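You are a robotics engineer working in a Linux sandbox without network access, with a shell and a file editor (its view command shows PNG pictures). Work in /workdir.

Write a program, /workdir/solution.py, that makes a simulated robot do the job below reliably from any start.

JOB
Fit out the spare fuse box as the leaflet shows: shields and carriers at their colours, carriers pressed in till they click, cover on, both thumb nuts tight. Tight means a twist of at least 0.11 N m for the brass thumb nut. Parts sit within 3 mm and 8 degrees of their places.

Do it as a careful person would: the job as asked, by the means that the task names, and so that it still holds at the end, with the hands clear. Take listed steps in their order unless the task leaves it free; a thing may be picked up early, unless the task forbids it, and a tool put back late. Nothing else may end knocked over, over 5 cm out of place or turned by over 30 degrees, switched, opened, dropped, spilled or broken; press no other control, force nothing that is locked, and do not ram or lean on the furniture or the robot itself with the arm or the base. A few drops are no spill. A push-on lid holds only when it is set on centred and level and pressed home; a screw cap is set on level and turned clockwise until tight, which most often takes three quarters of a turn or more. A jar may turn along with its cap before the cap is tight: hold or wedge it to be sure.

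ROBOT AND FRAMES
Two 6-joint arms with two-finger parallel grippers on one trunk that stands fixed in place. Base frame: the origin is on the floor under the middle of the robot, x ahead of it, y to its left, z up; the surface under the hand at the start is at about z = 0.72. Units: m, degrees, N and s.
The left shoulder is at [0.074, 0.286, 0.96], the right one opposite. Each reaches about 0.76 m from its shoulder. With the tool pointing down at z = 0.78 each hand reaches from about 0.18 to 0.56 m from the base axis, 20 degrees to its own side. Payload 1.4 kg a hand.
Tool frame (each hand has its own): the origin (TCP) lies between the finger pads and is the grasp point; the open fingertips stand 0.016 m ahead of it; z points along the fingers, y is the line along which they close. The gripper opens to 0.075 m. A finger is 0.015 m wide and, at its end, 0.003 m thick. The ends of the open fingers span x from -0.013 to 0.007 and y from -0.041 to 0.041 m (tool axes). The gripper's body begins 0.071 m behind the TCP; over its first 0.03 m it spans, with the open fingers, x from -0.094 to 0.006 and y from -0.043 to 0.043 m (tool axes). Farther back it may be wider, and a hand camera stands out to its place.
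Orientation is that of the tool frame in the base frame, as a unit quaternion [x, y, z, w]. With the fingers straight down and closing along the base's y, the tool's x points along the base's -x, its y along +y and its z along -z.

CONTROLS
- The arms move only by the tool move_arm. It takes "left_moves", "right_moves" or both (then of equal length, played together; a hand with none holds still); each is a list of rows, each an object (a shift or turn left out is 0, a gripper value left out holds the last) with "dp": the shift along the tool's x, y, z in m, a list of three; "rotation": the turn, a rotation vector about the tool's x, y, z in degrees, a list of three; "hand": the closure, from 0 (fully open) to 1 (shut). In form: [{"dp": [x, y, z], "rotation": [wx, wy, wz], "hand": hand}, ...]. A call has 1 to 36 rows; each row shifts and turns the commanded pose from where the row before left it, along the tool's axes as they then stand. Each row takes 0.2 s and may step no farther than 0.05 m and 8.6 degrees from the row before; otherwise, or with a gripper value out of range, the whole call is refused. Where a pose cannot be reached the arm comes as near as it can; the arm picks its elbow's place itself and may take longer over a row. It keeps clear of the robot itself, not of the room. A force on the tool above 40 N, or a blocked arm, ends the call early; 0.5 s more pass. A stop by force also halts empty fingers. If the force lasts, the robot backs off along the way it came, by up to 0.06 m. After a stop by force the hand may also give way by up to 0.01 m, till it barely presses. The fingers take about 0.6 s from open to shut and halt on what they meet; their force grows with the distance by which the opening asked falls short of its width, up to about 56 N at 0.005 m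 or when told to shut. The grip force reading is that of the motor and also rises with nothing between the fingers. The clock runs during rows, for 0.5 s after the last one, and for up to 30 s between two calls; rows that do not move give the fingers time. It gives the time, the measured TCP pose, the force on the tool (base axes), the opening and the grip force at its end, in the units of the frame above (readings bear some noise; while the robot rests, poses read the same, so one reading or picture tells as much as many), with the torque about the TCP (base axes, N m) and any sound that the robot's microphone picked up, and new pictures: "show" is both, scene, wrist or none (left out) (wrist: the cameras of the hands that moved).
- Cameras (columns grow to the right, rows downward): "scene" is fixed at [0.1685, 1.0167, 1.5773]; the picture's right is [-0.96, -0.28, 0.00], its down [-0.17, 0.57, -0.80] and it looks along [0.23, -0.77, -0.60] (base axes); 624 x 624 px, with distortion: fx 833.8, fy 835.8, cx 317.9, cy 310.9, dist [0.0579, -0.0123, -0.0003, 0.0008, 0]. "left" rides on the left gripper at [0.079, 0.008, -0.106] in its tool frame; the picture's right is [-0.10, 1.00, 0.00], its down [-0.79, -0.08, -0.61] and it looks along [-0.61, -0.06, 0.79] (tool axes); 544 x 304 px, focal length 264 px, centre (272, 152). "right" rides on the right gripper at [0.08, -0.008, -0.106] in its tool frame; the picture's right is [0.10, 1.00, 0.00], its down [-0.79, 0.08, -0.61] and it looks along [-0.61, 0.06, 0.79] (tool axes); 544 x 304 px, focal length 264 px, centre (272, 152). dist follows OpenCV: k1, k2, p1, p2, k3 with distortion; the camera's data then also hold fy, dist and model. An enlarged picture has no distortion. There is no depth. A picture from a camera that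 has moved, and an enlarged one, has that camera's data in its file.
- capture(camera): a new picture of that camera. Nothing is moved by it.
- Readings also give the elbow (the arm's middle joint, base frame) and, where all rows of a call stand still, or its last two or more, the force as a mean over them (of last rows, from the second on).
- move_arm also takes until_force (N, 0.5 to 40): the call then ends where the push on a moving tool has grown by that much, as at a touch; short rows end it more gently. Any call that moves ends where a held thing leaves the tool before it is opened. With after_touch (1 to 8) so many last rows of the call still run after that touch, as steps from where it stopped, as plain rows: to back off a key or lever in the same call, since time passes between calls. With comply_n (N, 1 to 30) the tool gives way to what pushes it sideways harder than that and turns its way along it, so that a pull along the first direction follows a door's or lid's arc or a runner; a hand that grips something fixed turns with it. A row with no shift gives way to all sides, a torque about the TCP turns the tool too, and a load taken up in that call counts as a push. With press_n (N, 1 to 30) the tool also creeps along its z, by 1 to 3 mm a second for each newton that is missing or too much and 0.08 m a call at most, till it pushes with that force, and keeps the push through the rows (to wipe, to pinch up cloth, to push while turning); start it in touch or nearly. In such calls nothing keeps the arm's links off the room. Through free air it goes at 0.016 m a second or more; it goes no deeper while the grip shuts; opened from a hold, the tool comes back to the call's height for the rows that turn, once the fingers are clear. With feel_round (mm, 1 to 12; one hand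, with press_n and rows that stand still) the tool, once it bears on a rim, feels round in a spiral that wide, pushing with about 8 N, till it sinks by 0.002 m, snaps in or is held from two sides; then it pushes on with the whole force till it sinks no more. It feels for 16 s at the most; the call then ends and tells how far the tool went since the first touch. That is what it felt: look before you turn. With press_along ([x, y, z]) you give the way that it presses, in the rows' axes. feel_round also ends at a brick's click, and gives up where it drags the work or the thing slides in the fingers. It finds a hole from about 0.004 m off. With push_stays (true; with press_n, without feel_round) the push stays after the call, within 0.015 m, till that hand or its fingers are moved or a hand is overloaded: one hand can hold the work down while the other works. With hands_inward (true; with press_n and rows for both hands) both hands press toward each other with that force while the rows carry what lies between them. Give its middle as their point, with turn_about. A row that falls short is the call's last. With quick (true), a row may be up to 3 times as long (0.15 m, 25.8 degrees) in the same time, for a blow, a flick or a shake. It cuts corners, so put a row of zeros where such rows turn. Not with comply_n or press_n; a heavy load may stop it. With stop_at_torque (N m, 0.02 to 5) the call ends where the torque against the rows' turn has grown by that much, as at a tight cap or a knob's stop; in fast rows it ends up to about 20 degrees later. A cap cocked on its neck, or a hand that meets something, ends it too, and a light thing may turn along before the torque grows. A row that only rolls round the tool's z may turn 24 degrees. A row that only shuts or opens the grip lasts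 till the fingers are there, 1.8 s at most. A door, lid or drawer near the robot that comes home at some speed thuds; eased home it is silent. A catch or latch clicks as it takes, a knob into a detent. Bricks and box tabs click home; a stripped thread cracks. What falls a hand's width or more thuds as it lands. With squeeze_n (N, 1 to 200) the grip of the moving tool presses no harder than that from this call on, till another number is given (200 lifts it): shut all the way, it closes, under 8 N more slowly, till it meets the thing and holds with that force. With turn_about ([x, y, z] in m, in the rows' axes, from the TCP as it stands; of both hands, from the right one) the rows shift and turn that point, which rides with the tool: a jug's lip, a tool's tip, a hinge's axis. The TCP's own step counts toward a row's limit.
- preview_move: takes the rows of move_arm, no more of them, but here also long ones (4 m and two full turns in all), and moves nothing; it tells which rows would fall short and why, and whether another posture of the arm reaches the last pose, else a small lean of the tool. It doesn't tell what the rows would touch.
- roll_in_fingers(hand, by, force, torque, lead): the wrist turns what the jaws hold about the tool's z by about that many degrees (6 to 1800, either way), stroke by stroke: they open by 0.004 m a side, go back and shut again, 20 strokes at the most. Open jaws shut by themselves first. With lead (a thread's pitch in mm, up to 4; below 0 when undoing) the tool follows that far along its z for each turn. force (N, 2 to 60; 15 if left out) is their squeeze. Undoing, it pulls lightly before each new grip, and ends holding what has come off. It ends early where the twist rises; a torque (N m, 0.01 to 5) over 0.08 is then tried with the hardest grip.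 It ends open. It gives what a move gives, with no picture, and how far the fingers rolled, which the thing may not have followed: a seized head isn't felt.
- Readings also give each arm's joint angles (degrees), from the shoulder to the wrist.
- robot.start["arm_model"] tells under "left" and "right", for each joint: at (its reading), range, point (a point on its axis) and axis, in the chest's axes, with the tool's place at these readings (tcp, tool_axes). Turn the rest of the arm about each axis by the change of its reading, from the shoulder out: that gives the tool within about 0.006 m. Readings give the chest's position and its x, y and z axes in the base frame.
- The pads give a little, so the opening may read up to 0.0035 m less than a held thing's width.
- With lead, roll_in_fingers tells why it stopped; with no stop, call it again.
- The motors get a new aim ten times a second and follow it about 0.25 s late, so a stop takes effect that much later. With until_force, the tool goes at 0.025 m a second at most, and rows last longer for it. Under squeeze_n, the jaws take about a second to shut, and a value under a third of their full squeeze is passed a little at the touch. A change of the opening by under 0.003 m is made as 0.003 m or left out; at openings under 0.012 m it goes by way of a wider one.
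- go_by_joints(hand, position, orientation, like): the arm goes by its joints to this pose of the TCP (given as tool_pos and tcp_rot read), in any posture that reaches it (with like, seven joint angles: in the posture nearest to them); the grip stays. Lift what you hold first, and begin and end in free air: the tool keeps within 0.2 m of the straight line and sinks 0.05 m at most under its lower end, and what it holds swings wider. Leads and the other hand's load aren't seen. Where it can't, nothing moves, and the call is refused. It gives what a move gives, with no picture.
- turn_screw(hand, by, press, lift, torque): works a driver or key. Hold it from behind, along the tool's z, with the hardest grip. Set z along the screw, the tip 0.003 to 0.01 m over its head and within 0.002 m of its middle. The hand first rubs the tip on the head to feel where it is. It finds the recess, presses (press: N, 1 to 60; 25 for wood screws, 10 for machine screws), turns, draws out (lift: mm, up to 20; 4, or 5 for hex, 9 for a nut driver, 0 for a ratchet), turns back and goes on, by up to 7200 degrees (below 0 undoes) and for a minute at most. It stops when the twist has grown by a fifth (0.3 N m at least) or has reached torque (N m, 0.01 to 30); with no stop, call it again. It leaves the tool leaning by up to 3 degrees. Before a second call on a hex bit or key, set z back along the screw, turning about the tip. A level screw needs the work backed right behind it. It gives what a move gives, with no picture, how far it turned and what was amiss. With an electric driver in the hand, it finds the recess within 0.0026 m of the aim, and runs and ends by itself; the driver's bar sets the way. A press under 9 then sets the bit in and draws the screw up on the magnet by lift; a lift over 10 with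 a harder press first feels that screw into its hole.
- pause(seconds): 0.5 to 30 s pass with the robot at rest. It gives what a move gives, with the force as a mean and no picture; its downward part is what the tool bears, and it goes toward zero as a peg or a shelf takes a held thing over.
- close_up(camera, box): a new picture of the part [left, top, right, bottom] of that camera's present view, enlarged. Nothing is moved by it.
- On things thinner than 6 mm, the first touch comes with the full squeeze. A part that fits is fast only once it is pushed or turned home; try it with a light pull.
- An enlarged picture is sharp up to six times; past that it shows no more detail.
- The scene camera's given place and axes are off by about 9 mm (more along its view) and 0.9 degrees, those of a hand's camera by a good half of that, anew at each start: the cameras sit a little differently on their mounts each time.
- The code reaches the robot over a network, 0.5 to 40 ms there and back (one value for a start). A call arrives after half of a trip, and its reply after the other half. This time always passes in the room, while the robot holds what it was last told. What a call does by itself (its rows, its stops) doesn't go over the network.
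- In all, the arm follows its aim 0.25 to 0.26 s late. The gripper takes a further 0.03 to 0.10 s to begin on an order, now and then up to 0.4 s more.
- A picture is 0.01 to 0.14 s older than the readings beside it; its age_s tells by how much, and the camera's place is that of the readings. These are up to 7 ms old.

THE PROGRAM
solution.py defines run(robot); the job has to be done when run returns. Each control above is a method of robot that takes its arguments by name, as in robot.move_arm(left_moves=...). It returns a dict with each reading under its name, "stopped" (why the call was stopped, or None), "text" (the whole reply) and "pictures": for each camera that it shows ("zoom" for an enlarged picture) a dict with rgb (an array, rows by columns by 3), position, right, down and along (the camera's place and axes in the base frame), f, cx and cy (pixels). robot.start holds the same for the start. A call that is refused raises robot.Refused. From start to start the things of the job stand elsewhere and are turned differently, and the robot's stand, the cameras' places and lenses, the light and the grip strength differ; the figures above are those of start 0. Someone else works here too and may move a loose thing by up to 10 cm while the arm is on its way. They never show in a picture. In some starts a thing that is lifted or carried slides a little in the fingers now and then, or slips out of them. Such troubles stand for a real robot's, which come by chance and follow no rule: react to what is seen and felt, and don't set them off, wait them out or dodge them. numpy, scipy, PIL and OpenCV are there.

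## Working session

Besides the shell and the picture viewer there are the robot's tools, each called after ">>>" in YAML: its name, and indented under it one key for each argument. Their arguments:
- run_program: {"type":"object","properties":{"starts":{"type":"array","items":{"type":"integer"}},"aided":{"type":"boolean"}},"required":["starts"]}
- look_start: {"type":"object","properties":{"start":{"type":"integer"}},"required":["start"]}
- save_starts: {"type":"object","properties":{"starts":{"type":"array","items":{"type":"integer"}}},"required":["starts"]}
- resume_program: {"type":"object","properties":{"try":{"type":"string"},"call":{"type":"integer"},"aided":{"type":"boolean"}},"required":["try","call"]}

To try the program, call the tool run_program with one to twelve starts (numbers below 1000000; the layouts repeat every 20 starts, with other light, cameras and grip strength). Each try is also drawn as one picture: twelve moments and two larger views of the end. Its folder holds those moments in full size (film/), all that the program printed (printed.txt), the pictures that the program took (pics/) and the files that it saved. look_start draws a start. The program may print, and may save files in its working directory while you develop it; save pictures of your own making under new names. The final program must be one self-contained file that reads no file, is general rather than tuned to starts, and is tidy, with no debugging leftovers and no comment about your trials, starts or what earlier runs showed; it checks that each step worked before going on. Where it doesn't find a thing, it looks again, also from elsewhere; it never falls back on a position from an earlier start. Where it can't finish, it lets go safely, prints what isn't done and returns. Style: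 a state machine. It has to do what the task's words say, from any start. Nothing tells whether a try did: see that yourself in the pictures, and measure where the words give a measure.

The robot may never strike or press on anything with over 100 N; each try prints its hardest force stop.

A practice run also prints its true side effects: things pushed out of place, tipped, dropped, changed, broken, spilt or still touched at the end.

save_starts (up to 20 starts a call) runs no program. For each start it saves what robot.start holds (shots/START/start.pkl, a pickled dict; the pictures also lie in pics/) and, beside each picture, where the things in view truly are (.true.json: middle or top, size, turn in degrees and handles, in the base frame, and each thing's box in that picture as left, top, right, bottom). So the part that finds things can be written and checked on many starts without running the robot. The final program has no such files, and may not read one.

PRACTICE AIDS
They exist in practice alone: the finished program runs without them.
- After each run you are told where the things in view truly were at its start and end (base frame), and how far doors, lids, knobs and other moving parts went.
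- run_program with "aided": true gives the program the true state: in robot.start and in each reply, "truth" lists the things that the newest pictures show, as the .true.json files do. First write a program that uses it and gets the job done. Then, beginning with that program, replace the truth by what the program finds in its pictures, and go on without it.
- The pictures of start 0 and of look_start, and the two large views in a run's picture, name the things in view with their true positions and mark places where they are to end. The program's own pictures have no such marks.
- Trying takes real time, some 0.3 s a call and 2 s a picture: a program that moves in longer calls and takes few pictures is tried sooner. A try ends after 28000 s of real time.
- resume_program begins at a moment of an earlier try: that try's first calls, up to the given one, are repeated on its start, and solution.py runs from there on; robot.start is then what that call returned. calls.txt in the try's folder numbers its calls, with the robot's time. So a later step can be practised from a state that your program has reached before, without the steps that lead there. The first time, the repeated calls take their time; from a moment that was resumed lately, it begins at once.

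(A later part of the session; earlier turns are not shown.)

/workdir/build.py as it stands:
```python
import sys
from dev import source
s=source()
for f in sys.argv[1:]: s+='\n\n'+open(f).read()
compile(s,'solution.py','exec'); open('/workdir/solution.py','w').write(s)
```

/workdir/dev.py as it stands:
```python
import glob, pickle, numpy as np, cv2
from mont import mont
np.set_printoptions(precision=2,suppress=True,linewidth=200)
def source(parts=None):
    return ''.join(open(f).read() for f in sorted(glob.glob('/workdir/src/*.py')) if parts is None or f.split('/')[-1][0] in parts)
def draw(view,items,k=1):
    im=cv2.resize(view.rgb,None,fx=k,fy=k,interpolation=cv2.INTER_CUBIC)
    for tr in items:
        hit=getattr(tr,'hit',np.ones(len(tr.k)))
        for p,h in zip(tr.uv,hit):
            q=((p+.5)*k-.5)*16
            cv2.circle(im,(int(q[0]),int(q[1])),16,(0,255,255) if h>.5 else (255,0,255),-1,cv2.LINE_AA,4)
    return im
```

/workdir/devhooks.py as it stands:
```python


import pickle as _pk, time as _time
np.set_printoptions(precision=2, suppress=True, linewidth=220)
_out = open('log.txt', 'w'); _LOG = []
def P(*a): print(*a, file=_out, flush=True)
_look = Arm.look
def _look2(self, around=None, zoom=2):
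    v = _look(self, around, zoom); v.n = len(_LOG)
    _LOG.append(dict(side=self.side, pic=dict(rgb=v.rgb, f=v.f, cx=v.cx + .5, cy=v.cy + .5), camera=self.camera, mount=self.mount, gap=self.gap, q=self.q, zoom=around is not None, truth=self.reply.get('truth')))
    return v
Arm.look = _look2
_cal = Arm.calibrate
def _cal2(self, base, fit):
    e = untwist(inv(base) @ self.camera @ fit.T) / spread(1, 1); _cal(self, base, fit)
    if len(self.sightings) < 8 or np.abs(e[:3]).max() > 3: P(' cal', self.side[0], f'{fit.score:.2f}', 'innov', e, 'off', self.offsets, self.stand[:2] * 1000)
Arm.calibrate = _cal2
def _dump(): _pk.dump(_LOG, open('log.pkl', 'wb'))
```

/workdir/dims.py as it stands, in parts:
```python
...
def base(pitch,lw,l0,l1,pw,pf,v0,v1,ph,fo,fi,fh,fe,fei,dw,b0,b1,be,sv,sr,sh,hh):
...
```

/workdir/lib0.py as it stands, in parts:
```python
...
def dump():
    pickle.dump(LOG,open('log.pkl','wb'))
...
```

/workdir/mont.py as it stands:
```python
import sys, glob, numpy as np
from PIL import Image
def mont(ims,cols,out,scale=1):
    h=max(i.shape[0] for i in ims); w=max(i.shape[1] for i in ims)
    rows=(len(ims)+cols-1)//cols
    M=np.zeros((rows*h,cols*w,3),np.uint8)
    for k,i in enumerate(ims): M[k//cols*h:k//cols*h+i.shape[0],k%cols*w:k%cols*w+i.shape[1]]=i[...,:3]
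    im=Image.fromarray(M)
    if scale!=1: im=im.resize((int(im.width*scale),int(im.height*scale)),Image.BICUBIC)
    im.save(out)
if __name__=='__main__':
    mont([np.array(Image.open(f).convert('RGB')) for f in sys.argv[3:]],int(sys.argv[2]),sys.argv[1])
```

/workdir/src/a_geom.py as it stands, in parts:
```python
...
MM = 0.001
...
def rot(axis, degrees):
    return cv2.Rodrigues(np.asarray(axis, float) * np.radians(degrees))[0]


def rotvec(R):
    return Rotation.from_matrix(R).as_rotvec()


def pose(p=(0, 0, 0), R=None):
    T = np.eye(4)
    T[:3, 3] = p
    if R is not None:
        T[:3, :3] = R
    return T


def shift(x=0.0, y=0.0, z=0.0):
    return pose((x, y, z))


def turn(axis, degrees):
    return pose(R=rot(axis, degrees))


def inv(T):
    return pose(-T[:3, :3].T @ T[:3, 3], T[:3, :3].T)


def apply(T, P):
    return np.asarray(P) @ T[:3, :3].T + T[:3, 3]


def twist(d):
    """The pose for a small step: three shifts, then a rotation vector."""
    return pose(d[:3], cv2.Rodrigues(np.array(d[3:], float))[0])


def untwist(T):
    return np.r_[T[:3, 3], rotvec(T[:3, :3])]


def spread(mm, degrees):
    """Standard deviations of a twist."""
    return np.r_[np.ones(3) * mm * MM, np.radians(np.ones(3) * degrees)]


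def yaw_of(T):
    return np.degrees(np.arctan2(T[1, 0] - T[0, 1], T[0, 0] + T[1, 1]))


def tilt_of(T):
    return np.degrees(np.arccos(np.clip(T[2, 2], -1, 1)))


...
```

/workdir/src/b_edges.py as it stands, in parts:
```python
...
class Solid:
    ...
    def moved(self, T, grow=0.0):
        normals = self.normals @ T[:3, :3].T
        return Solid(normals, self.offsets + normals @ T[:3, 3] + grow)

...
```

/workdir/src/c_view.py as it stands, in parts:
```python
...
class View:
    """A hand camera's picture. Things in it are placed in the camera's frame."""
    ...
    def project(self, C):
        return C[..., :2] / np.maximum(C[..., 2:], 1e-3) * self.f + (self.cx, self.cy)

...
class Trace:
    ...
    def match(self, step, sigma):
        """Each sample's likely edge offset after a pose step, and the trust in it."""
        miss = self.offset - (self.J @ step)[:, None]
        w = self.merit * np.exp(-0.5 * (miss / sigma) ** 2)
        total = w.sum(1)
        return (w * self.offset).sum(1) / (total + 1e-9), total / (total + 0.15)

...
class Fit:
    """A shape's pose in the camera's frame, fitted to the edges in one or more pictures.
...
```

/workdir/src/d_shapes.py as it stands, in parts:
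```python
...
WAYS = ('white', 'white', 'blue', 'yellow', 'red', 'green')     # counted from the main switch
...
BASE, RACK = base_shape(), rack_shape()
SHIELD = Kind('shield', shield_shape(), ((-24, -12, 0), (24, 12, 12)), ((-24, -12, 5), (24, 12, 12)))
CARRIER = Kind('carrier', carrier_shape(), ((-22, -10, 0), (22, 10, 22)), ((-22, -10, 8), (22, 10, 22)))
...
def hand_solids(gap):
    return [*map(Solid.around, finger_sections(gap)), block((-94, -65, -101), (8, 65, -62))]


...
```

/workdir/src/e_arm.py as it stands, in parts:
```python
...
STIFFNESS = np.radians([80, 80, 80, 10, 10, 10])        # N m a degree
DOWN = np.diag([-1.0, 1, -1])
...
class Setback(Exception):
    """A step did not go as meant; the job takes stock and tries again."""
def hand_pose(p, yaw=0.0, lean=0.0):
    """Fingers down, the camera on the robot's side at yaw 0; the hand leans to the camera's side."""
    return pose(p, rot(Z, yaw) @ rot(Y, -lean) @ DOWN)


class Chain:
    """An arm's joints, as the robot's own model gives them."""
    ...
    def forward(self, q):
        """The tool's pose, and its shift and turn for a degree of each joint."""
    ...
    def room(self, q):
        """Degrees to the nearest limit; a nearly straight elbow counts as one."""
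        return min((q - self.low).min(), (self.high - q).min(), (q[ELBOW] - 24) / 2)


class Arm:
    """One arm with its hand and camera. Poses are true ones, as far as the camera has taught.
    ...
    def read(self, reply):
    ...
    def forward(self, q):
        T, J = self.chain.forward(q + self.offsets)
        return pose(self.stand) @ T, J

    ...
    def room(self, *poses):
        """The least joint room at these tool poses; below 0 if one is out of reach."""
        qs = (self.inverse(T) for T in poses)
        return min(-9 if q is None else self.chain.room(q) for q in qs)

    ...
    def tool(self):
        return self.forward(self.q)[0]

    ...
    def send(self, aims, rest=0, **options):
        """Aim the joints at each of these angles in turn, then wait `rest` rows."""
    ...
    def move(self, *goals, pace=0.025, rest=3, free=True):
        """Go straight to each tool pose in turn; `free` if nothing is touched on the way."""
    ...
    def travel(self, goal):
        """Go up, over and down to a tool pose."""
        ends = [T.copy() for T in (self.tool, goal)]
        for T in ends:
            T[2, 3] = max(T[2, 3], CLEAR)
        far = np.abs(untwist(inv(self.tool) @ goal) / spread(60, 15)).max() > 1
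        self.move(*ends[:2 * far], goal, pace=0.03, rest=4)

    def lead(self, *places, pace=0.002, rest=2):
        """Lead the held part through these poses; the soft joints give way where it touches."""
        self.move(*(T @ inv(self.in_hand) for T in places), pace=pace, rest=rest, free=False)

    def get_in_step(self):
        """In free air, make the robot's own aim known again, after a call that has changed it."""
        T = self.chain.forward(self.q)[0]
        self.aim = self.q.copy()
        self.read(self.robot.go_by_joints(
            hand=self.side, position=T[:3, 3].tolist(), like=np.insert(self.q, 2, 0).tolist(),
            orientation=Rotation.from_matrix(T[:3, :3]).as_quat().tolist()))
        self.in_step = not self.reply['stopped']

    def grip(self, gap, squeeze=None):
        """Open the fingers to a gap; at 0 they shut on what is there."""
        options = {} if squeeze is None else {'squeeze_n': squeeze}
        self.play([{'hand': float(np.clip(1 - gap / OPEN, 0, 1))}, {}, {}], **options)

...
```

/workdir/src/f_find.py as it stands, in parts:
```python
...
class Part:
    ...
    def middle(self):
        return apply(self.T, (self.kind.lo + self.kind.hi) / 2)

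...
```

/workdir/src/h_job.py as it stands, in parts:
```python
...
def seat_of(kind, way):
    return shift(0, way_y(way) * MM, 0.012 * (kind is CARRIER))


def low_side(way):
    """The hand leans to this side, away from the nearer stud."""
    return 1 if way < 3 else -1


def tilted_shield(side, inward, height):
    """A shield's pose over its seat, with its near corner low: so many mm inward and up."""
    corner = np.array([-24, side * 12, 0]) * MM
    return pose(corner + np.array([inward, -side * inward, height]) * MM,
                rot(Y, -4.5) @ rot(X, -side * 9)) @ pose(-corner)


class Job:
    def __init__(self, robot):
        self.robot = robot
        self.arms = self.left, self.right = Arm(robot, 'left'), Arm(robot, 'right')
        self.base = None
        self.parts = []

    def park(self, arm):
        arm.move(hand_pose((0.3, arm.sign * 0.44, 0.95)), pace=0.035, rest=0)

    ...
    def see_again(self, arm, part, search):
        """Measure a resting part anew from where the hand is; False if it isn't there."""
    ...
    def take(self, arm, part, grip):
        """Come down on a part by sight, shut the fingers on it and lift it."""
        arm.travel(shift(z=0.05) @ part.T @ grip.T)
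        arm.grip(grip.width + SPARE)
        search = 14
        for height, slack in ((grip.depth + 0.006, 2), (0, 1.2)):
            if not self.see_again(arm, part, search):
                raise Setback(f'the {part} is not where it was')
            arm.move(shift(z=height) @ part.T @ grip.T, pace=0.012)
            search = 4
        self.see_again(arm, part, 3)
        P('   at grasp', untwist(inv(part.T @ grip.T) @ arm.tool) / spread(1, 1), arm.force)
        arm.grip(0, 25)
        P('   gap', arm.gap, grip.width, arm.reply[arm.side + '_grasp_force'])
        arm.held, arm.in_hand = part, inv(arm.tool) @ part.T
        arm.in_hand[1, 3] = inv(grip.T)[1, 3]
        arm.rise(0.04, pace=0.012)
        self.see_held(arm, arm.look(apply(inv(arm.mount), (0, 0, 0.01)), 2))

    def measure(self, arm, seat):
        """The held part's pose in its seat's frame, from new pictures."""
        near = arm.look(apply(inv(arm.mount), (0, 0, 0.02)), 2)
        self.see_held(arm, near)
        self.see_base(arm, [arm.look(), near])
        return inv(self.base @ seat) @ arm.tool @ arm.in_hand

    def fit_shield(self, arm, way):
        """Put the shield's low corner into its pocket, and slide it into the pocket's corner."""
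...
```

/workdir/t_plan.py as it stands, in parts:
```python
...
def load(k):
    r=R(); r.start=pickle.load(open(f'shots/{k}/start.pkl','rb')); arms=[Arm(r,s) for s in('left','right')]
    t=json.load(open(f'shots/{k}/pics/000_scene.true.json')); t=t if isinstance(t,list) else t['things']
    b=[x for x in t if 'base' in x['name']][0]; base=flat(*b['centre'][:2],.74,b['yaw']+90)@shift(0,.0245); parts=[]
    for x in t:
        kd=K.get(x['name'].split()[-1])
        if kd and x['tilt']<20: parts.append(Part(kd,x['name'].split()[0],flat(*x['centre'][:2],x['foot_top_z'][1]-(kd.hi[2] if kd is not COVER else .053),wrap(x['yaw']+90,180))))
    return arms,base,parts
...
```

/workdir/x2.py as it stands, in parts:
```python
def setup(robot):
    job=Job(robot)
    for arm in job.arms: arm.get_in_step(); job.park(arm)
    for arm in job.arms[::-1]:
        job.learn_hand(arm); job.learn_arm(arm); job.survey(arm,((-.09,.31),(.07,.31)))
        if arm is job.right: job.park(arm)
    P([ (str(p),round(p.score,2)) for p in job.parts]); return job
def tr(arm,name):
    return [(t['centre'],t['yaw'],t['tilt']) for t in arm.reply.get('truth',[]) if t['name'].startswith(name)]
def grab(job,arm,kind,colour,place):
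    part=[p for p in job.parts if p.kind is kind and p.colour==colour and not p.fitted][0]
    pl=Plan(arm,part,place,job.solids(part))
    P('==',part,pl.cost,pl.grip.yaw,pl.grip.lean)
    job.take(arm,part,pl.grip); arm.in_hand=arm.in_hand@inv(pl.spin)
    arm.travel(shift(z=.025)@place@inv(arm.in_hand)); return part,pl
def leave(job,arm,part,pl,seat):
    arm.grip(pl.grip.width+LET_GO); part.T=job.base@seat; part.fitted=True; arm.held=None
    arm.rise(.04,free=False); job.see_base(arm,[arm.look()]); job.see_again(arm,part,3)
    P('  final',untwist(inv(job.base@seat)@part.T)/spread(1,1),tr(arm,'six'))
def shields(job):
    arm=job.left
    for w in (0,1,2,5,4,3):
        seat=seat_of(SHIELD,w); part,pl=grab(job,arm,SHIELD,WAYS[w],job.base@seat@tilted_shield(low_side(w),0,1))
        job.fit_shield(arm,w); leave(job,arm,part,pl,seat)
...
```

>>> run_program:
  starts: [1]
  aided: true

```text
start 1: the program crashed; ended at 171 s after 127 calls; force stops 0; side effects: fb base is still touched; fb shield3 is still touched; picture: runs/015_start1/film.png
truly, at the start (base frame, m): six-way fuse base middle [0.477, 0.122, 0.755], turned -90.0 degrees; green fuse shield middle [0.499, 0.416, 0.73], turned -99.0 degrees; red fuse shield middle [0.396, 0.5, 0.73], turned -90.0 degrees; yellow fuse shield middle [0.482, 0.36, 0.73], turned -90.0 degrees; blue fuse shield middle [0.396, 0.36, 0.73], turned -90.0 degrees; white fuse shield middle [0.482, 0.5, 0.73], turned -90.0 degrees; white fuse shield middle [0.396, 0.43, 0.73], turned -90.0 degrees; fuse cover middle [0.576, 0.43, 0.75], turned -90.0 degrees; green fuse carrier middle [0.396, -0.255, 0.745], turned -90.0 degrees; red fuse carrier middle [0.482, -0.115, 0.745], turned -90.0 degrees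; yellow fuse carrier middle [0.396, -0.115, 0.745], turned -90.0 degrees; blue fuse carrier middle [0.482, -0.185, 0.745], turned -90.0 degrees; white fuse carrier middle [0.396, -0.185, 0.745], turned -90.0 degrees; white fuse carrier middle [0.482, -0.255, 0.745], turned -90.0 degrees; brass thumb nut middle [0.571, -0.169, 0.73], turned -26.0 degrees; brass thumb nut middle [0.568, -0.225, 0.73], turned -90.0 degrees
truly, at the end (base frame, m): six-way fuse base middle [0.477, 0.122, 0.755], turned -90.0 degrees; green fuse shield middle [0.499, 0.416, 0.73], turned -99.0 degrees; red fuse shield middle [0.396, 0.5, 0.73], turned -90.0 degrees; yellow fuse shield middle [0.482, 0.36, 0.73], turned -90.0 degrees; blue fuse shield middle [0.476, 0.131, 0.75], turned -91.0 degrees; white fuse shield middle [0.477, 0.068, 0.746], turned -90.0 degrees; white fuse shield middle [0.477, 0.1, 0.746], turned -90.0 degrees; fuse cover middle [0.576, 0.43, 0.75], turned -90.0 degrees; green fuse carrier middle [0.396, -0.255, 0.745], turned -90.0 degrees; red fuse carrier middle [0.482, -0.115, 0.745], turned -90.0 degrees; yellow fuse carrier middle [0.396, -0.115, 0.745], turned -90.0 degrees; blue fuse carrier middle [0.482, -0.185, 0.745], turned -90.0 degrees; white fuse carrier middle [0.396, -0.185, 0.745], turned -90.0 degrees; white fuse carrier middle [0.482, -0.255, 0.745], turned -90.0 degrees; brass thumb nut middle [0.571, -0.169, 0.73], turned -26.0 degrees; brass thumb nut middle [0.568, -0.225, 0.73], turned -90.0 degrees
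Traceback (most recent call last):
  File "solution.py", line 1360, in run
    job=setup(robot); shields(job)
                      ~~~~~~~^^^^^
  File "solution.py", line 1357, in shields
    job.fit_shield(arm,w); leave(job,arm,part,pl,seat)
    ~~~~~~~~~~~~~~^^^^^^^
  File "solution.py", line 1311, in fit_shield
    raise Setback(f'the {arm.held} does not go in')
<run_path>.Setback: the blue shield does not go in
```

```bash
cd /workdir && grep -v -e ' cal ' -e '^\[' -e '   see' -e '   base' -e gap runs/015_start1/log.txt | awk '!/held/ || !/held 0.8. \[ ?-?0\.[0-2][0-9 ]* +-?0\.[0-2]/' | cut -c1-150 | head -90
```

```text
== white shield 0.8944100341805473 0 10
   at grasp [-2.21  1.44 -2.41 -0.54 -0.05  0.17] [0.34 0.14 1.2 ]
  corner [-4.2  -0.15 22.89] [-8.3  -3.96 -0.93]
  corner [1.32 2.81 8.7 ] [-8.61 -4.71 -0.68]
  corner [3.16 3.74 1.74] [-9.07 -4.63 -0.53]
   held 0.80 [-0.41  0.03  0.38 -0.06  0.18  0.06]
  corner [-0.49 -0.22  0.23] [-9.42 -4.83 -0.31]
  final [-0.66 -0.01  0.79 -1.03 -0.47 -0.09] [([0.477, 0.122, 0.755], -90.0, 0)]
== white shield 0.8899374314739268 0 10
   at grasp [ 0.91  1.52 -1.68  0.21  0.47  0.03] [-0.37  0.7   1.38]
   held 0.84 [-0.21  0.    0.17 -0.07  0.2  -0.04]
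  corner [-1.77  0.03 21.74] [-8.68 -4.18 -0.38]
  corner [1.5  2.24 8.17] [-8.9  -4.39 -0.37]
  corner [3.56 3.01 0.85] [-8.92 -4.7  -0.4 ]
   held 0.79 [-0.61  0.05  0.57 -0.03  0.18  0.04]
  corner [-0.66  0.82  0.43] [-9.53 -5.45 -0.64]
  corner [-0.44  0.03  0.45] [-9.67 -5.37 -0.53]
  final [ 0.53  0.23 -0.31 -0.71 -0.63  0.14] [([0.477, 0.122, 0.755], -90.0, 0)]
== blue shield 1.1676768000819095 0 10
   at grasp [1.79 1.56 1.41 0.17 0.14 0.01] [0.56 0.25 1.13]
   held 0.84 [-0.77  0.2   0.72  0.41  0.39 -0.18]
  corner [-0.94 -0.33 26.1 ] [-8.47 -4.13 -0.74]
   held 0.84 [-0.7   0.02  0.65 -0.02  0.41  0.19]
  corner [1.23 1.52 7.96] [-8.87 -4.06 -0.17]
  corner [3.78 2.23 1.25] [-8.84 -4.94 -0.22]
   held 0.79 [-0.34 -0.07  0.35 -0.44 -0.   -0.07]
  corner [-0.49  1.86  0.54] [-9.74 -5.28 -0.77]
   held 0.79 [ 0.05 -0.04 -0.04 -0.19 -0.03 -0.02]
  corner [-0.45  1.89  0.52] [-9.96 -5.29 -0.81]
   held 0.79 [-0.06  0.01  0.05  0.05  0.03 -0.02]
  corner [-0.54  1.7   0.75] [-9.86 -5.23 -0.83]
```

```bash
cd /workdir && cat > t_h.py <<'E'
from dev import *
exec(source())
L=pickle.load(open('runs/015_start1/log.pkl','rb'))
zs=[i for i,l in enumerate(L) if l['zoom'] and l['gap']<.026][-7:]
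ims=[]; G=hand_pose((0,0,0),0,10); G=inv(shift(.0,0,.018)@G)
for i in zs:
    l=L[i]; v=View(l['pic']); H=[s.moved(inv(l['mount']),.5*MM) for s in hand_solids(l['gap'])]
    f=Fit([v],SHIELD.shape,inv(l['mount'])@G,spread(5,5),H,reach=4,search=8)
    for _ in range(3): f=Fit([v],SHIELD.shape,f.T,spread(5,5),H,reach=1)
    G=l['mount']@f.T; t=f.traces[0]; off,tr=t.match(np.zeros(6),.8)
    print(i,round(f.score,2),untwist(G@turn(Y,180))/spread(1,1),'rms',np.sqrt((tr*off**2).sum()/tr.sum()).round(2),np.sqrt(np.diag(f.cov))/spread(1,1))
    c=v.project(apply(f.T,(0,0,.006))).astype(int)*4; ims.append(draw(v,[t],4)[max(c[1]-370,0):c[1]+370,c[0]-260:c[0]+260])
mont([ims[0],ims[2],ims[4]],3,'v/a.png')
E
python3 t_h.py
```

```text
52 0.84 [-0.27 -0.01 20.14 -0.36  9.68 -0.29] rms 0.44 [0.32 0.14 0.31 0.58 0.24 0.2 ]
53 0.84 [ 0.42  0.22 19.23 -0.93 10.1  -0.07] rms 0.42 [0.31 0.14 0.3  0.58 0.24 0.21]
55 0.84 [ 0.97  0.19 18.51 -0.72 10.49 -0.26] rms 0.46 [0.32 0.14 0.3  0.58 0.23 0.22]
57 0.83 [ 0.91  0.24 18.51 -1.08 10.36 -0.2 ] rms 0.45 [0.32 0.15 0.3  0.58 0.23 0.21]
59 0.79 [ 1.14  0.07 18.16 -0.21 10.34 -0.15] rms 0.42 [0.36 0.15 0.33 0.61 0.24 0.22]
61 0.79 [ 1.13  0.07 18.17 -0.16 10.33 -0.16] rms 0.44 [0.36 0.15 0.34 0.61 0.25 0.22]
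63 0.79 [ 1.17  0.1  18.12 -0.35 10.36 -0.13] rms 0.42 [0.35 0.15 0.33 0.6  0.24 0.22]
```

View /workdir/v/a.png

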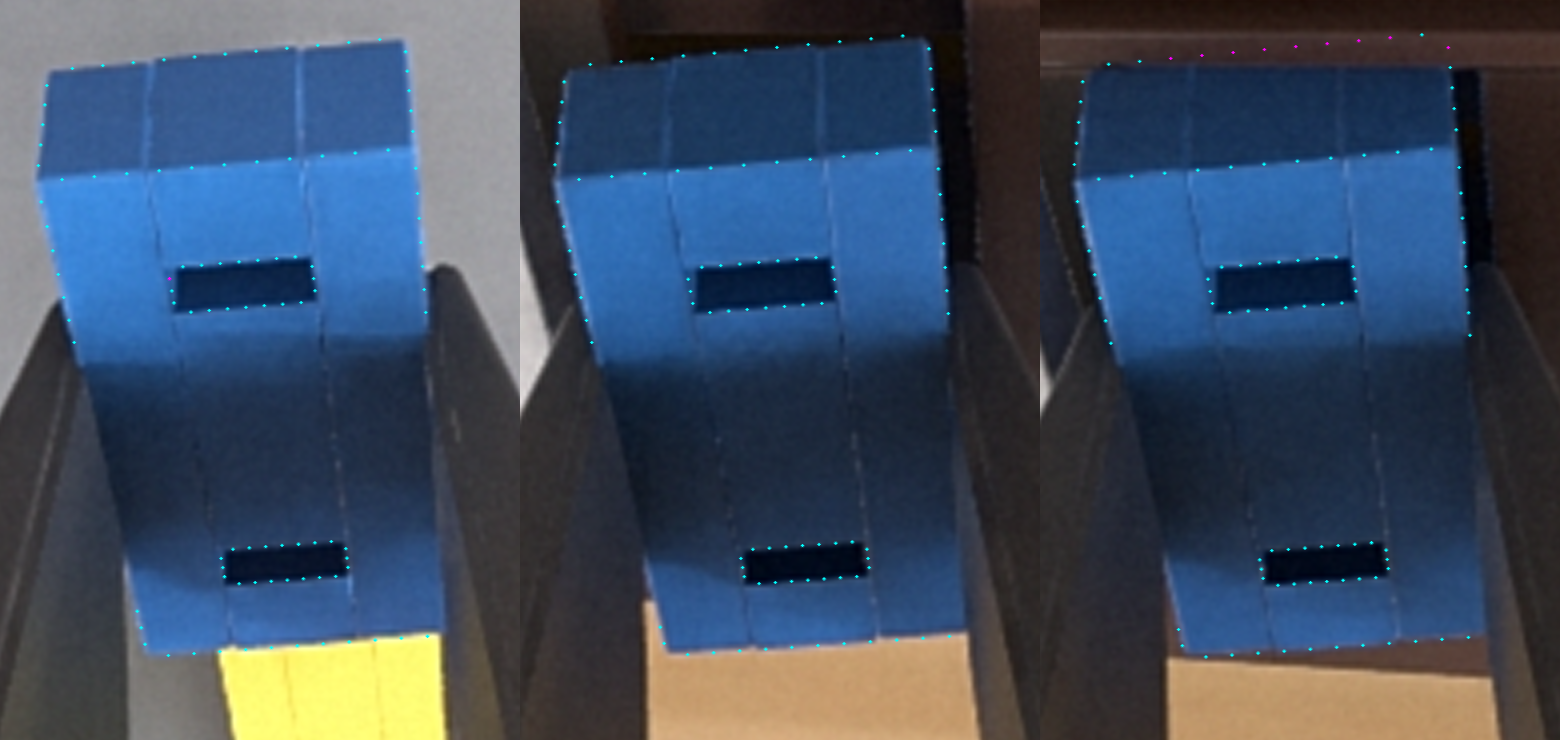

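```bash
cd /workdir && python3 - <<'E'
s=open('src/d_shapes.py').read()
s=s.replace("((-24, -12, 5), (24, 12, 12))","((-24, -12, 5.8), (24, 12, 12))")
open('src/d_shapes.py','w').write(s)
s=open('src/e_arm.py').read()
s=s.replace('''    def get_in_step(self):''','''    def push(self, newtons, point, since):
        """Press straight down at a point of the tool, by aiming the springs beyond `since`."""
        T, J = self.forward(since)
        rate = J[2] + np.cross(J[3:].T, T[:3, :3] @ point)[:, 2]
        bend = -newtons * np.degrees(rate) / STIFFNESS
        aim = self.q + bend
        self.send(np.linspace(self.aim, aim, 5)[1:], rest=3)

    def get_in_step(self):''')
open('src/e_arm.py','w').write(s)
s=open('src/h_job.py').read()
a=s.index("        search = 14\n"); b=s.index("        P('   gap'")
s=s[:a]+'''        for tries in range(7):
            if not self.see_again(arm, part, 4 if tries else 14):
                raise Setback(f'the {part} is not where it was')
            goal = part.T @ grip.T
            along, across, up = (turn(Z, -yaw_of(goal @ pose(R=DOWN))) @ (arm.tool - goal))[:3, 3] / MM
            P('   off', np.array([along, across, up]))
            if abs(up) < 1.1 + 0.1 * tries and abs(along) < 3 and abs(across) < 3.5:
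                break
            above = up > grip.depth / MM and (up > 25 or max(abs(along), abs(across)) > 3.5)
            arm.move(shift(z=above * (grip.depth + 0.006)) @ goal, pace=0.012)
        else:
            raise Setback(f'the fingers do not get down to the {part}')
        arm.grip(0, 25 if part.kind is SHIELD else 45)
'''+s[b:]
s=s.replace('''class Job:''','''def tilted_carrier(side, along, across, height):
    """A carrier's pose over its seat, with its blades' low corners so many mm from the slots' middle."""
    return pose(np.array([along, side * across, height]) * MM,
                rot(X, -side * 12)) @ shift(0, -side * 0.00375, 0.018)


class Job:''')
s+='''
    def fit_carrier(self, arm, way):
        """Sweep the blades' low corners into the shield's slots, then set the carrier upright."""
        seat, side = seat_of(CARRIER, way), low_side(way)
        for _ in range(8):
            E = self.measure(arm, seat)
            x, y, z = apply(E, (0, side * 0.00375, -0.018)) * (1, side, 1) / MM
            P('  blade', np.array([x, y, z]), np.degrees(rotvec(E[:3, :3])))
            S = self.base @ seat
            if z > 9:
                arm.lead(S @ tilted_carrier(side, -3, 2, 4), pace=0.012, rest=3)
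            elif z > -8 and tilt_of(E) > 6 and (z > -1 or abs(x) > 1.8):
                way_x = 1 if x < 0 else -1
                arm.lead(S @ tilted_carrier(side, -3 * way_x, 2, -2), S @ tilted_carrier(side, 4 * way_x, 2, -3), pace=0.001)
            elif tilt_of(E) > 6:
                arm.lead(S @ tilted_carrier(side, 0, 6, -5), S @ shift(z=0.009), pace=0.003)
            elif z > -9.5:
                arm.lead(S @ shift(z=0.002), pace=0.003)
            else:
                return
        raise Setback(f'the {arm.held} does not go in')
'''
open('src/h_job.py','w').write(s)
s=open('devhooks.py').read()
s=s.replace("def _dump(): _pk.dump(_LOG, open('log.pkl', 'wb'))","""_MOV = []
_led = Arm.led
def _led2(self, path): self._p = np.array(path); return _led(self, path)
Arm.led = _led2
_move = Arm.move
def _move2(self, *g, **k):
    q0, a0 = self.q.copy(), self.aim.copy(); _move(self, *g, **k)
    _MOV.append(dict(side=self.side, q0=q0, a0=a0, path=self._p, aim=self.aim.copy(), q=self.q.copy(), k=k, J=self.forward(self.q)[1]))
Arm.move = _move2
def _dump(): _pk.dump(_LOG, open('log.pkl', 'wb')); _pk.dump(_MOV, open('mov.pkl', 'wb'))""")
open('devhooks.py','w').write(s)
s=open('x2.py').read()
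s=s[:s.index('def shields')]+'''def shields(job,ways):
    arm=job.left
    for w in ways:
        seat=seat_of(SHIELD,w); part,pl=grab(job,arm,SHIELD,WAYS[w],job.base@seat@tilted_shield(low_side(w),0,1))
        job.fit_shield(arm,w); leave(job,arm,part,pl,seat)
    job.park(arm)
def carriers(job,ways):
    arm=job.right
    for w in ways:
        seat=seat_of(CARRIER,w); part,pl=grab(job,arm,CARRIER,WAYS[w],job.base@seat@shift(z=.012))
        arm.lead(job.base@seat@tilted_carrier(low_side(w),-3,2,15),pace=.02)
        job.fit_carrier(arm,w); q=arm.q
        for F in (4,8,14,20,26,0):
            arm.push(F,arm.in_hand[:3,3],q); txt=[l for l in arm.reply['text'].split('\\n') if not l.startswith(('left','right','chest','time'))]
            P('  push',F,arm.force,untwist(inv(job.base@seat)@arm.tool@arm.in_hand)/spread(1,1),[t[:90] for t in txt if 'truth' not in t])
        P('  seated',untwist(job.measure(arm,seat))/spread(1,1))
        leave(job,arm,part,pl,seat)
def run(robot):
    try:
        job=setup(robot); shields(job,(0,1,2,3)); carriers(job,(0,1,2,3))
    finally: _dump()
'''
open('x2.py','w').write(s)
E
python3 build.py devhooks.py x2.py
cat > lg.sh <<'E'
#!/bin/bash
grep -v -e ' cal ' -e '^\[' -e '   see' -e '   base' -e '   gap' $1/log.txt | awk '!/ held/ || !/held 0.[78]. \[ ?-?0\.[0-9 ]* +-?0\.[0-9 ]* +-?0\./' | cut -c1-170
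E
chmod +x lg.sh
```

```text
(no output)
```

>>> run_program:
  starts: [16]
  aided: true

```text
start 16: the program crashed; ended at 117 s after 72 calls; force stops 0; side effects: fb shield5 is still touched; picture: runs/016_start16/film.png
truly, at the start (base frame, m): six-way fuse base middle [0.469, 0.002, 0.755], turned -91.0 degrees; green fuse shield middle [0.482, 0.323, 0.73], turned -93.0 degrees; red fuse shield middle [0.399, 0.397, 0.73], turned -93.0 degrees; yellow fuse shield middle [0.478, 0.253, 0.73], turned -93.0 degrees; blue fuse shield middle [0.392, 0.258, 0.73], turned -93.0 degrees; white fuse shield middle [0.485, 0.393, 0.73], turned -93.0 degrees; white fuse shield middle [0.396, 0.327, 0.73], turned -93.0 degrees; fuse cover middle [0.575, 0.319, 0.75], turned -93.0 degrees; green fuse carrier middle [0.396, -0.355, 0.745], turned -90.0 degrees; red fuse carrier middle [0.482, -0.215, 0.745], turned -90.0 degrees; yellow fuse carrier middle [0.396, -0.215, 0.745], turned -90.0 degrees; blue fuse carrier middle [0.482, -0.285, 0.745], turned -90.0 degrees; white fuse carrier middle [0.396, -0.285, 0.745], turned -90.0 degrees; white fuse carrier middle [0.482, -0.355, 0.745], turned -90.0 degrees; brass thumb nut middle [0.568, -0.245, 0.73], turned -90.0 degrees; brass thumb nut middle [0.568, -0.325, 0.73], turned -90.0 degrees
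truly, at the end (base frame, m): six-way fuse base middle [0.469, 0.002, 0.755], turned -91.0 degrees; green fuse shield middle [0.482, 0.323, 0.73], turned -93.0 degrees; red fuse shield middle [0.399, 0.397, 0.73], turned -93.0 degrees; yellow fuse shield middle [0.478, 0.253, 0.73], turned -93.0 degrees; blue fuse shield middle [0.392, 0.258, 0.73], turned -93.0 degrees; white fuse shield middle [0.485, 0.393, 0.73], turned -93.0 degrees; white fuse shield middle [0.468, -0.053, 0.75], turned -92.0 degrees; fuse cover middle [0.575, 0.319, 0.75], turned -93.0 degrees; green fuse carrier middle [0.396, -0.355, 0.745], turned -90.0 degrees; red fuse carrier middle [0.482, -0.215, 0.745], turned -90.0 degrees; yellow fuse carrier middle [0.396, -0.215, 0.745], turned -90.0 degrees; blue fuse carrier middle [0.482, -0.285, 0.745], turned -90.0 degrees; white fuse carrier middle [0.396, -0.285, 0.745], turned -90.0 degrees; white fuse carrier middle [0.482, -0.355, 0.745], turned -90.0 degrees; brass thumb nut middle [0.568, -0.245, 0.73], turned -90.0 degrees; brass thumb nut middle [0.568, -0.325, 0.73], turned -90.0 degrees
Traceback (most recent call last):
  File "solution.py", line 1420, in run
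    job=setup(robot); shields(job,(0,1,2,3)); carriers(job,(0,1,2,3))
                      ~~~~~~~^^^^^^^^^^^^^^^
  File "solution.py", line 1405, in shields
    job.fit_shield(arm,w); leave(job,arm,part,pl,seat)
    ~~~~~~~~~~~~~~^^^^^^^
  File "solution.py", line 1329, in fit_shield
    raise Setback(f'the {arm.held} does not go in')
<run_path>.Setback: the white shield does not go in
```

```bash
cd /workdir && ./lg.sh runs/016_start16 | head -100
```

```text
== white shield 0.5046957303036989 0 10
   off [-3.05 -1.12 48.62]
   off [-0.23  0.3  10.45]
   off [-0.52  0.91 -0.48]
  corner [-0.95 -0.63 24.85] [-8.69 -4.16 -0.45]
  corner [ 8.31  6.45 14.71] [-9.77 -5.55 -0.52]
  corner [2.72 2.23 9.23] [-9.23 -4.52 -0.52]
  corner [5.45 3.67 4.51] [-9.34 -4.98 -0.04]
  corner [4.65 2.78 4.07] [-9.03 -4.77 -0.14]
  corner [4.89 2.85 2.26] [-9.16 -4.88 -0.21]
```

```bash
cd /workdir && cat > t_mov.py <<'E'
from dev import *
import sys
M=pickle.load(open(sys.argv[1]+'/mov.pkl','rb'))
for m in M[int(sys.argv[2]):]:
    p=m['path']; prev=p[-2] if len(p)>1 else m['q0']
    print(m['side'][0],len(p),'q',p[-1][:4].round(0),'d',p[-1]-m['q0'],'lead',m['aim']-p[-1],'err',m['q']-p[-1],(m['J'][:3]@(m['q']-p[-1])*1000).round(1))
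E
python3 t_mov.py runs/016_start16 -14
```

```text
l 10 q [ 35.  24. 108.  17.] d [  5.38 -11.21  21.03 -34.74 -11.28 -65.06] lead [ 0.37 -1.47  0.68 -0.74 -0.52 -0.57] err [-0.17  0.05 -0.01 -0.06 -0.02 -0.05] [ 0.9  0.9 -0.2]
l 12 q [ -4.  17. 108.  54.] d [-39.18  -6.9   -0.17  36.96  -2.76  -8.6 ] lead [-0.38  1.32 -1.22  0.86 -0.52 -0.56] err [ 0.11  0.25  0.06  0.16  0.05 -0.1 ] [-1.4 -0.4 -1.2]
l 13 q [-3. 55. 46. 78.] d [  1.3   38.33 -62.34  23.53  -0.05   1.5 ] lead [ 0.4   1.27 -1.22  0.82  0.05  0.53] err [ 0.01  0.02 -0.35  0.33  0.05 -0.  ] [0.  0.  1.3]
l 14 q [ -6.  26. 116.  27.] d [ -3.34 -29.9   71.01 -50.74  -1.26  -5.67] lead [-0.4   1.26  0.69 -0.73 -0.53 -0.54] err [ 0.13  0.44  0.08  0.03 -0.03 -0.04] [-1.9 -1.  -2.6]
l 4 q [ -6.  32. 118.  20.] d [ 0.05  5.83  1.54 -7.8   0.48  0.57] lead [-0.05  1.17  0.67 -0.73  0.58  0.53] err [ 0.1   0.32 -0.02 -0.1   0.14  0.12] [-0.6 -0.3 -1.7]
l 2 q [ -5.  34. 119.  17.] d [ 0.15  1.49  0.82 -2.78  0.2   0.09] lead [ 0.4   1.11  0.67 -0.71  0.58 -0.09] err [ 0.08  0.3  -0.24  0.18 -0.11 -0.19] [ 0.  -0.7 -0.9]
l 4 q [ -5.  27. 117.  25.] d [ 0.   -6.44 -1.7   8.14  0.    0.  ] lead [-0.   -1.48 -1.15  0.76 -0.   -0.  ] err [-0.04 -0.04 -0.26  0.01 -0.13  0.01] [2.  0.  1.1]
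l 18 q [38. 60. 58. 45.] d [ 43.47  32.37 -59.14  19.91   2.09  45.66] lead [ 0.4   1.05  0.67 -0.75 -0.52  0.53] err [ 0.2   0.45 -0.66  0.37 -0.07  0.05] [-0.9 -2.  -1. ]
l 2 q [38. 63. 56. 43.] d [ 0.05  2.38 -0.64 -2.18 -0.    0.17] lead [-0.05  0.96 -1.1  -0.82  0.    0.52] err [-0.18 -0.52 -0.43 -0.38  0.01 -0.07] [ 5.4 -2.   7.1]
l 1 q [38. 63. 57. 43.] d [0.05 0.45 0.59 0.27 0.01 0.15] lead [-0.05  0.96  0.81  0.76 -0.01  0.52] err [-0.08 -0.43  0.55 -0.14 -0.   -0.16] [-0.3  1.3  1.2]
l 5 q [38. 63. 57. 42.] d [ 0.11  1.24 -0.28 -0.78  0.23  0.23] lead [-0.11  0.96  0.81 -0.82  0.58  0.52] err [-0.04 -0.6   0.13 -0.14  0.24  0.18] [ 2.2 -0.5  4.8]
l 6 q [38. 63. 57. 42.] d [ 0.11  0.55 -0.06  0.09 -0.06 -0.22] lead [-0.11  0.96  0.81 -0.82  0.06 -0.53] err [-0.08 -0.39 -0.18  0.35 -0.02  0.01] [1.1 0.  4.2]
l 5 q [38. 63. 57. 42.] d [ 0.09  0.38  0.21 -0.36 -0.16 -0.1 ] lead [-0.09  0.96  0.81 -0.82 -0.51  0.1 ] err [-0.11 -0.37  0.18 -0.17  0.03  0.11] [1.5 0.2 2.6]
l 12 q [38. 61. 62. 39.] d [-0.02 -2.02  4.51 -2.09 -0.14 -0.15] lead [ 0.02 -1.47  0.81 -0.82 -0.51 -0.53] err [-0.03 -0.12 -0.04 -1.13 -0.14 -0.15] [ 4.2 -3.3  2.1]
```

```bash
cd /workdir && cat > x3.py <<'E'
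def run(robot):
    job=Job(robot); rng=np.random.default_rng(int(abs(robot.start['left_tool_pos'][0])*1e4))
    Arm.learn_lag=lambda *a:None
    try:
        for arm in job.arms: arm.get_in_step(); job.park(arm)
        for arm in job.arms:
            n=0
            while n<9:
                T=hand_pose((rng.uniform(.32,.58),arm.sign*rng.uniform(-.15,.5),.83),rng.choice([0,0,0,arm.sign*-70])+rng.uniform(-15,15),rng.uniform(0,33))@turn(X,rng.uniform(-9,9))
                if arm.room(T)<7: continue
                n+=1; arm.travel(T)
                for k in range(7):
                    d=rng.normal(size=6)*spread(*((2,.4),(5,1),(8,1))[k%3])
                    try: arm.move(T@twist(d),pace=(.002,.012)[k%2])
                    except Setback: pass
            job.park(arm)
    finally: _dump()
E
python3 build.py devhooks.py x3.py
```

```text
(no output)
```

>>> run_program:
  starts: [16,1,7]
  aided: true

```text
start 16: the program ran to its end; ended at 414 s after 152 calls; force stops 0; side effects: none; picture: runs/017_start16/film.png
truly, at the start (base frame, m): six-way fuse base middle [0.469, 0.002, 0.755], turned -91.0 degrees; green fuse shield middle [0.482, 0.323, 0.73], turned -93.0 degrees; red fuse shield middle [0.399, 0.397, 0.73], turned -93.0 degrees; yellow fuse shield middle [0.478, 0.253, 0.73], turned -93.0 degrees; blue fuse shield middle [0.392, 0.258, 0.73], turned -93.0 degrees; white fuse shield middle [0.485, 0.393, 0.73], turned -93.0 degrees; white fuse shield middle [0.396, 0.327, 0.73], turned -93.0 degrees; fuse cover middle [0.575, 0.319, 0.75], turned -93.0 degrees; green fuse carrier middle [0.396, -0.355, 0.745], turned -90.0 degrees; red fuse carrier middle [0.482, -0.215, 0.745], turned -90.0 degrees; yellow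 fuse carrier middle [0.396, -0.215, 0.745], turned -90.0 degrees; blue fuse carrier middle [0.482, -0.285, 0.745], turned -90.0 degrees; white fuse carrier middle [0.396, -0.285, 0.745], turned -90.0 degrees; white fuse carrier middle [0.482, -0.355, 0.745], turned -90.0 degrees; brass thumb nut middle [0.568, -0.245, 0.73], turned -90.0 degrees; brass thumb nut middle [0.568, -0.325, 0.73], turned -90.0 degrees
truly, at the end (base frame, m): six-way fuse base middle [0.469, 0.002, 0.755], turned -91.0 degrees; green fuse shield middle [0.482, 0.323, 0.73], turned -93.0 degrees; red fuse shield middle [0.399, 0.397, 0.73], turned -93.0 degrees; yellow fuse shield middle [0.478, 0.253, 0.73], turned -93.0 degrees; blue fuse shield middle [0.392, 0.258, 0.73], turned -93.0 degrees; white fuse shield middle [0.485, 0.393, 0.73], turned -93.0 degrees; white fuse shield middle [0.396, 0.327, 0.73], turned -93.0 degrees; fuse cover middle [0.575, 0.319, 0.75], turned -93.0 degrees; green fuse carrier middle [0.396, -0.355, 0.745], turned -90.0 degrees; red fuse carrier middle [0.482, -0.215, 0.745], turned -90.0 degrees; yellow fuse carrier middle [0.396, -0.215, 0.745], turned -90.0 degrees; blue fuse carrier middle [0.482, -0.285, 0.745], turned -90.0 degrees; white fuse carrier middle [0.396, -0.285, 0.745], turned -90.0 degrees; white fuse carrier middle [0.482, -0.355, 0.745], turned -90.0 degrees; brass thumb nut middle [0.568, -0.245, 0.73], turned -90.0 degrees; brass thumb nut middle [0.568, -0.325, 0.73], turned -90.0 degrees

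start 1: the program ran to its end; ended at 414 s after 151 calls; force stops 0; side effects: none; picture: runs/017_start1/film.png
truly, at the start (base frame, m): six-way fuse base middle [0.477, 0.122, 0.755], turned -90.0 degrees; green fuse shield middle [0.499, 0.416, 0.73], turned -99.0 degrees; red fuse shield middle [0.396, 0.5, 0.73], turned -90.0 degrees; yellow fuse shield middle [0.482, 0.36, 0.73], turned -90.0 degrees; blue fuse shield middle [0.396, 0.36, 0.73], turned -90.0 degrees; white fuse shield middle [0.482, 0.5, 0.73], turned -90.0 degrees; white fuse shield middle [0.396, 0.43, 0.73], turned -90.0 degrees; fuse cover middle [0.576, 0.43, 0.75], turned -90.0 degrees; green fuse carrier middle [0.396, -0.255, 0.745], turned -90.0 degrees; red fuse carrier middle [0.482, -0.115, 0.745], turned -90.0 degrees; yellow fuse carrier middle [0.396, -0.115, 0.745], turned -90.0 degrees; blue fuse carrier middle [0.482, -0.185, 0.745], turned -90.0 degrees; white fuse carrier middle [0.396, -0.185, 0.745], turned -90.0 degrees; white fuse carrier middle [0.482, -0.255, 0.745], turned -90.0 degrees; brass thumb nut middle [0.571, -0.169, 0.73], turned -26.0 degrees; brass thumb nut middle [0.568, -0.225, 0.73], turned -90.0 degrees
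truly, at the end (base frame, m): six-way fuse base middle [0.477, 0.122, 0.755], turned -90.0 degrees; green fuse shield middle [0.499, 0.416, 0.73], turned -99.0 degrees; red fuse shield middle [0.396, 0.5, 0.73], turned -90.0 degrees; yellow fuse shield middle [0.482, 0.36, 0.73], turned -90.0 degrees; blue fuse shield middle [0.396, 0.36, 0.73], turned -90.0 degrees; white fuse shield middle [0.482, 0.5, 0.73], turned -90.0 degrees; white fuse shield middle [0.396, 0.43, 0.73], turned -90.0 degrees; fuse cover middle [0.576, 0.43, 0.75], turned -90.0 degrees; green fuse carrier middle [0.396, -0.255, 0.745], turned -90.0 degrees; red fuse carrier middle [0.482, -0.115, 0.745], turned -90.0 degrees; yellow fuse carrier middle [0.396, -0.115, 0.745], turned -90.0 degrees; blue fuse carrier middle [0.482, -0.185, 0.745], turned -90.0 degrees; white fuse carrier middle [0.396, -0.185, 0.745], turned -90.0 degrees; white fuse carrier middle [0.482, -0.255, 0.745], turned -90.0 degrees; brass thumb nut middle [0.571, -0.169, 0.73], turned -26.0 degrees; brass thumb nut middle [0.568, -0.225, 0.73], turned -90.0 degrees

start 7: the program ran to its end; ended at 396 s after 150 calls; force stops 0; side effects: none; picture: runs/017_start7/film.png
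truly, at the start (base frame, m): six-way fuse base middle [0.499, 0.064, 0.755], turned -101.0 degrees; green fuse shield middle [0.549, 0.373, 0.73], turned 12.0 degrees; red fuse shield middle [0.431, 0.441, 0.73], turned -84.0 degrees; yellow fuse shield middle [0.532, 0.312, 0.73], turned -84.0 degrees; blue fuse shield middle [0.447, 0.302, 0.73], turned -84.0 degrees; white fuse shield middle [0.517, 0.451, 0.73], turned -84.0 degrees; white fuse shield middle [0.439, 0.372, 0.73], turned -84.0 degrees; fuse cover middle [0.618, 0.391, 0.75], turned -84.0 degrees; green fuse carrier middle [0.446, -0.305, 0.745], turned -90.0 degrees; red fuse carrier middle [0.532, -0.165, 0.745], turned -90.0 degrees; yellow fuse carrier middle [0.446, -0.165, 0.745], turned -90.0 degrees; blue fuse carrier middle [0.532, -0.235, 0.745], turned -90.0 degrees; white fuse carrier middle [0.446, -0.235, 0.745], turned -90.0 degrees; white fuse carrier middle [0.532, -0.305, 0.745], turned -90.0 degrees; brass thumb nut middle [0.618, -0.195, 0.73], turned -90.0 degrees; brass thumb nut middle [0.618, -0.275, 0.73], turned -90.0 degrees
truly, at the end (base frame, m): six-way fuse base middle [0.499, 0.064, 0.755], turned -101.0 degrees; green fuse shield middle [0.549, 0.373, 0.73], turned 12.0 degrees; red fuse shield middle [0.431, 0.441, 0.73], turned -84.0 degrees; yellow fuse shield middle [0.532, 0.312, 0.73], turned -84.0 degrees; blue fuse shield middle [0.447, 0.302, 0.73], turned -84.0 degrees; white fuse shield middle [0.517, 0.451, 0.73], turned -84.0 degrees; white fuse shield middle [0.439, 0.372, 0.73], turned -84.0 degrees; fuse cover middle [0.618, 0.391, 0.75], turned -84.0 degrees; green fuse carrier middle [0.446, -0.305, 0.745], turned -90.0 degrees; red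 fuse carrier middle [0.532, -0.165, 0.745], turned -90.0 degrees; yellow fuse carrier middle [0.446, -0.165, 0.745], turned -90.0 degrees; blue fuse carrier middle [0.532, -0.235, 0.745], turned -90.0 degrees; white fuse carrier middle [0.446, -0.235, 0.745], turned -90.0 degrees; white fuse carrier middle [0.532, -0.305, 0.745], turned -90.0 degrees; brass thumb nut middle [0.618, -0.195, 0.73], turned -90.0 degrees; brass thumb nut middle [0.618, -0.275, 0.73], turned -90.0 degrees
```

```bash
cd /workdir && cat > t_lag.py <<'E'
from dev import *
exec(source('abcde'))
rows=[]
for d in sorted(glob.glob('runs/017*')):
    st=pickle.load(open(f"shots/{d.split('start')[1]}/start.pkl",'rb'))
    ch={s:Chain(st,s) for s in('left','right')}
    for m in pickle.load(open(d+'/mov.pkl','rb')):
        if m['k'].get('rest',3)==0: continue
        p=np.r_[[m['q0']],m['path']]; mono=np.abs(np.diff(p,axis=0).sum(0))>.95*np.abs(np.diff(p,axis=0)).sum(0)
        rows.append((d[-2:]+m['side'][0],p[-1]-p[0],m['aim']-m['q'],m['J'][2]*1000,mono,m['aim']-p[-1],m['q'],len(p),m['q']-p[0],m['a0']-p[0]))
pickle.dump(rows,open('lagrows.pkl','wb'))
G=np.array([r[0] for r in rows]); D,L,Jz,M,Lead,Q,N,Mv,A0=(np.array([r[k] for r in rows]) for k in range(1,10))
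for j in range(6):
    for sg in(1,-1):
        k=M[:,j]&(sg*D[:,j]>.3)
        A=np.c_[np.ones(k.sum()),Jz[k,j]] if j else np.ones((k.sum(),1)); c=np.linalg.lstsq(A,L[k,j],rcond=None)[0]; r=L[k,j]-A@c
        gs=[r[G[k]==g].mean() for g in sorted(set(G))]; r2=r-np.array([gs[sorted(set(G)).index(g)] for g in G[k]])
        sm=np.abs(D[k,j])<1
        print(j,sg,k.sum(),'mean %.2f sd %.2f'%(L[k,j].mean(),L[k,j].std()),'fit',c.round(3),'sd %.2f'%r.std(),'groups',np.round(gs,2),'sd %.2f'%r2.std(),'small %.2f %.2f big %.2f %.2f'%(r2[sm].mean(),r2[sm].std(),r2[~sm].mean(),r2[~sm].std()))
    k=np.abs(D[:,j])<.12; print('   stay',k.sum(),Mv[k,j].mean().round(2),Mv[k,j].std().round(2),'Jz',np.percentile(Jz[:,j],[5,95]))
E
python3 t_lag.py
```

```text
0 1 172 mean 0.36 sd 0.22 fit [0.36] sd 0.22 groups [ 0.08 -0.21  0.09  0.12 -0.23  0.11] sd 0.16 small 0.01 0.12 big -0.01 0.18
0 -1 163 mean -0.34 sd 0.22 fit [-0.34] sd 0.22 groups [-0.05 -0.12  0.04  0.31 -0.08 -0.04] sd 0.17 small -0.01 0.13 big 0.01 0.19
   stay 33 -0.03 0.1 Jz [0. 0.]
1 1 197 mean 1.36 sd 0.36 fit [ 0.9  -0.07] sd 0.35 groups [ 0.18 -0.23 -0.13 -0.17  0.17  0.18] sd 0.30 small -0.07 0.26 big 0.05 0.32
1 -1 133 mean -1.36 sd 0.39 fit [0.03 0.2 ] sd 0.32 groups [ 0.08 -0.05 -0.1  -0.24  0.18  0.23] sd 0.27 small 0.01 0.23 big -0.01 0.29
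   stay 24 -0.03 0.12 Jz [-8.69 -5.19]
2 1 152 mean 0.66 sd 0.67 fit [ 0.04 -0.14] sd 0.66 groups [-0.34  0.28  0.51  0.39 -0.39 -0.64] sd 0.50 small -0.18 0.44 big 0.05 0.50
2 -1 199 mean -1.25 sd 0.73 fit [-1.02  0.05] sd 0.73 groups [-0.28  0.52  0.37  0.49 -0.22 -0.66] sd 0.57 small 0.20 0.36 big -0.05 0.60
   stay 12 0.12 0.28 Jz [-5.52 -3.35]
3 1 185 mean 0.75 sd 0.57 fit [ 0.68 -0.18] sd 0.55 groups [ 0.14 -0.33 -0.54 -0.2   0.15  0.65] sd 0.39 small -0.13 0.34 big 0.06 0.40
3 -1 165 mean -0.77 sd 0.48 fit [-0.7   0.15] sd 0.47 groups [ 0.15 -0.1  -0.5  -0.15  0.24  0.41] sd 0.37 small 0.10 0.34 big -0.03 0.37
   stay 12 0.09 0.12 Jz [-1.54  0.59]
4 1 178 mean 0.65 sd 0.18 fit [0.65 0.05] sd 0.18 groups [-0.01  0.09  0.02 -0.01 -0.16  0.08] sd 0.16 small 0.01 0.12 big -0.01 0.18
4 -1 171 mean -0.58 sd 0.19 fit [-0.56  0.18] sd 0.18 groups [-0.09 -0.05  0.06  0.12 -0.05  0.02] sd 0.16 small 0.00 0.17 big -0.00 0.16
   stay 32 0.0 0.08 Jz [-0.65  0.38]
5 1 181 mean 0.59 sd 0.23 fit [ 0.59 -0.68] sd 0.23 groups [-0.19 -0.12  0.17  0.13 -0.15  0.11] sd 0.18 small -0.03 0.16 big 0.01 0.18
5 -1 184 mean -0.62 sd 0.22 fit [-0.62 -0.28] sd 0.22 groups [-0.02  0.03  0.12  0.16 -0.22 -0.02] sd 0.18 small 0.04 0.18 big -0.02 0.18
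   stay 29 -0.01 0.08 Jz [-0.1   0.09]
```

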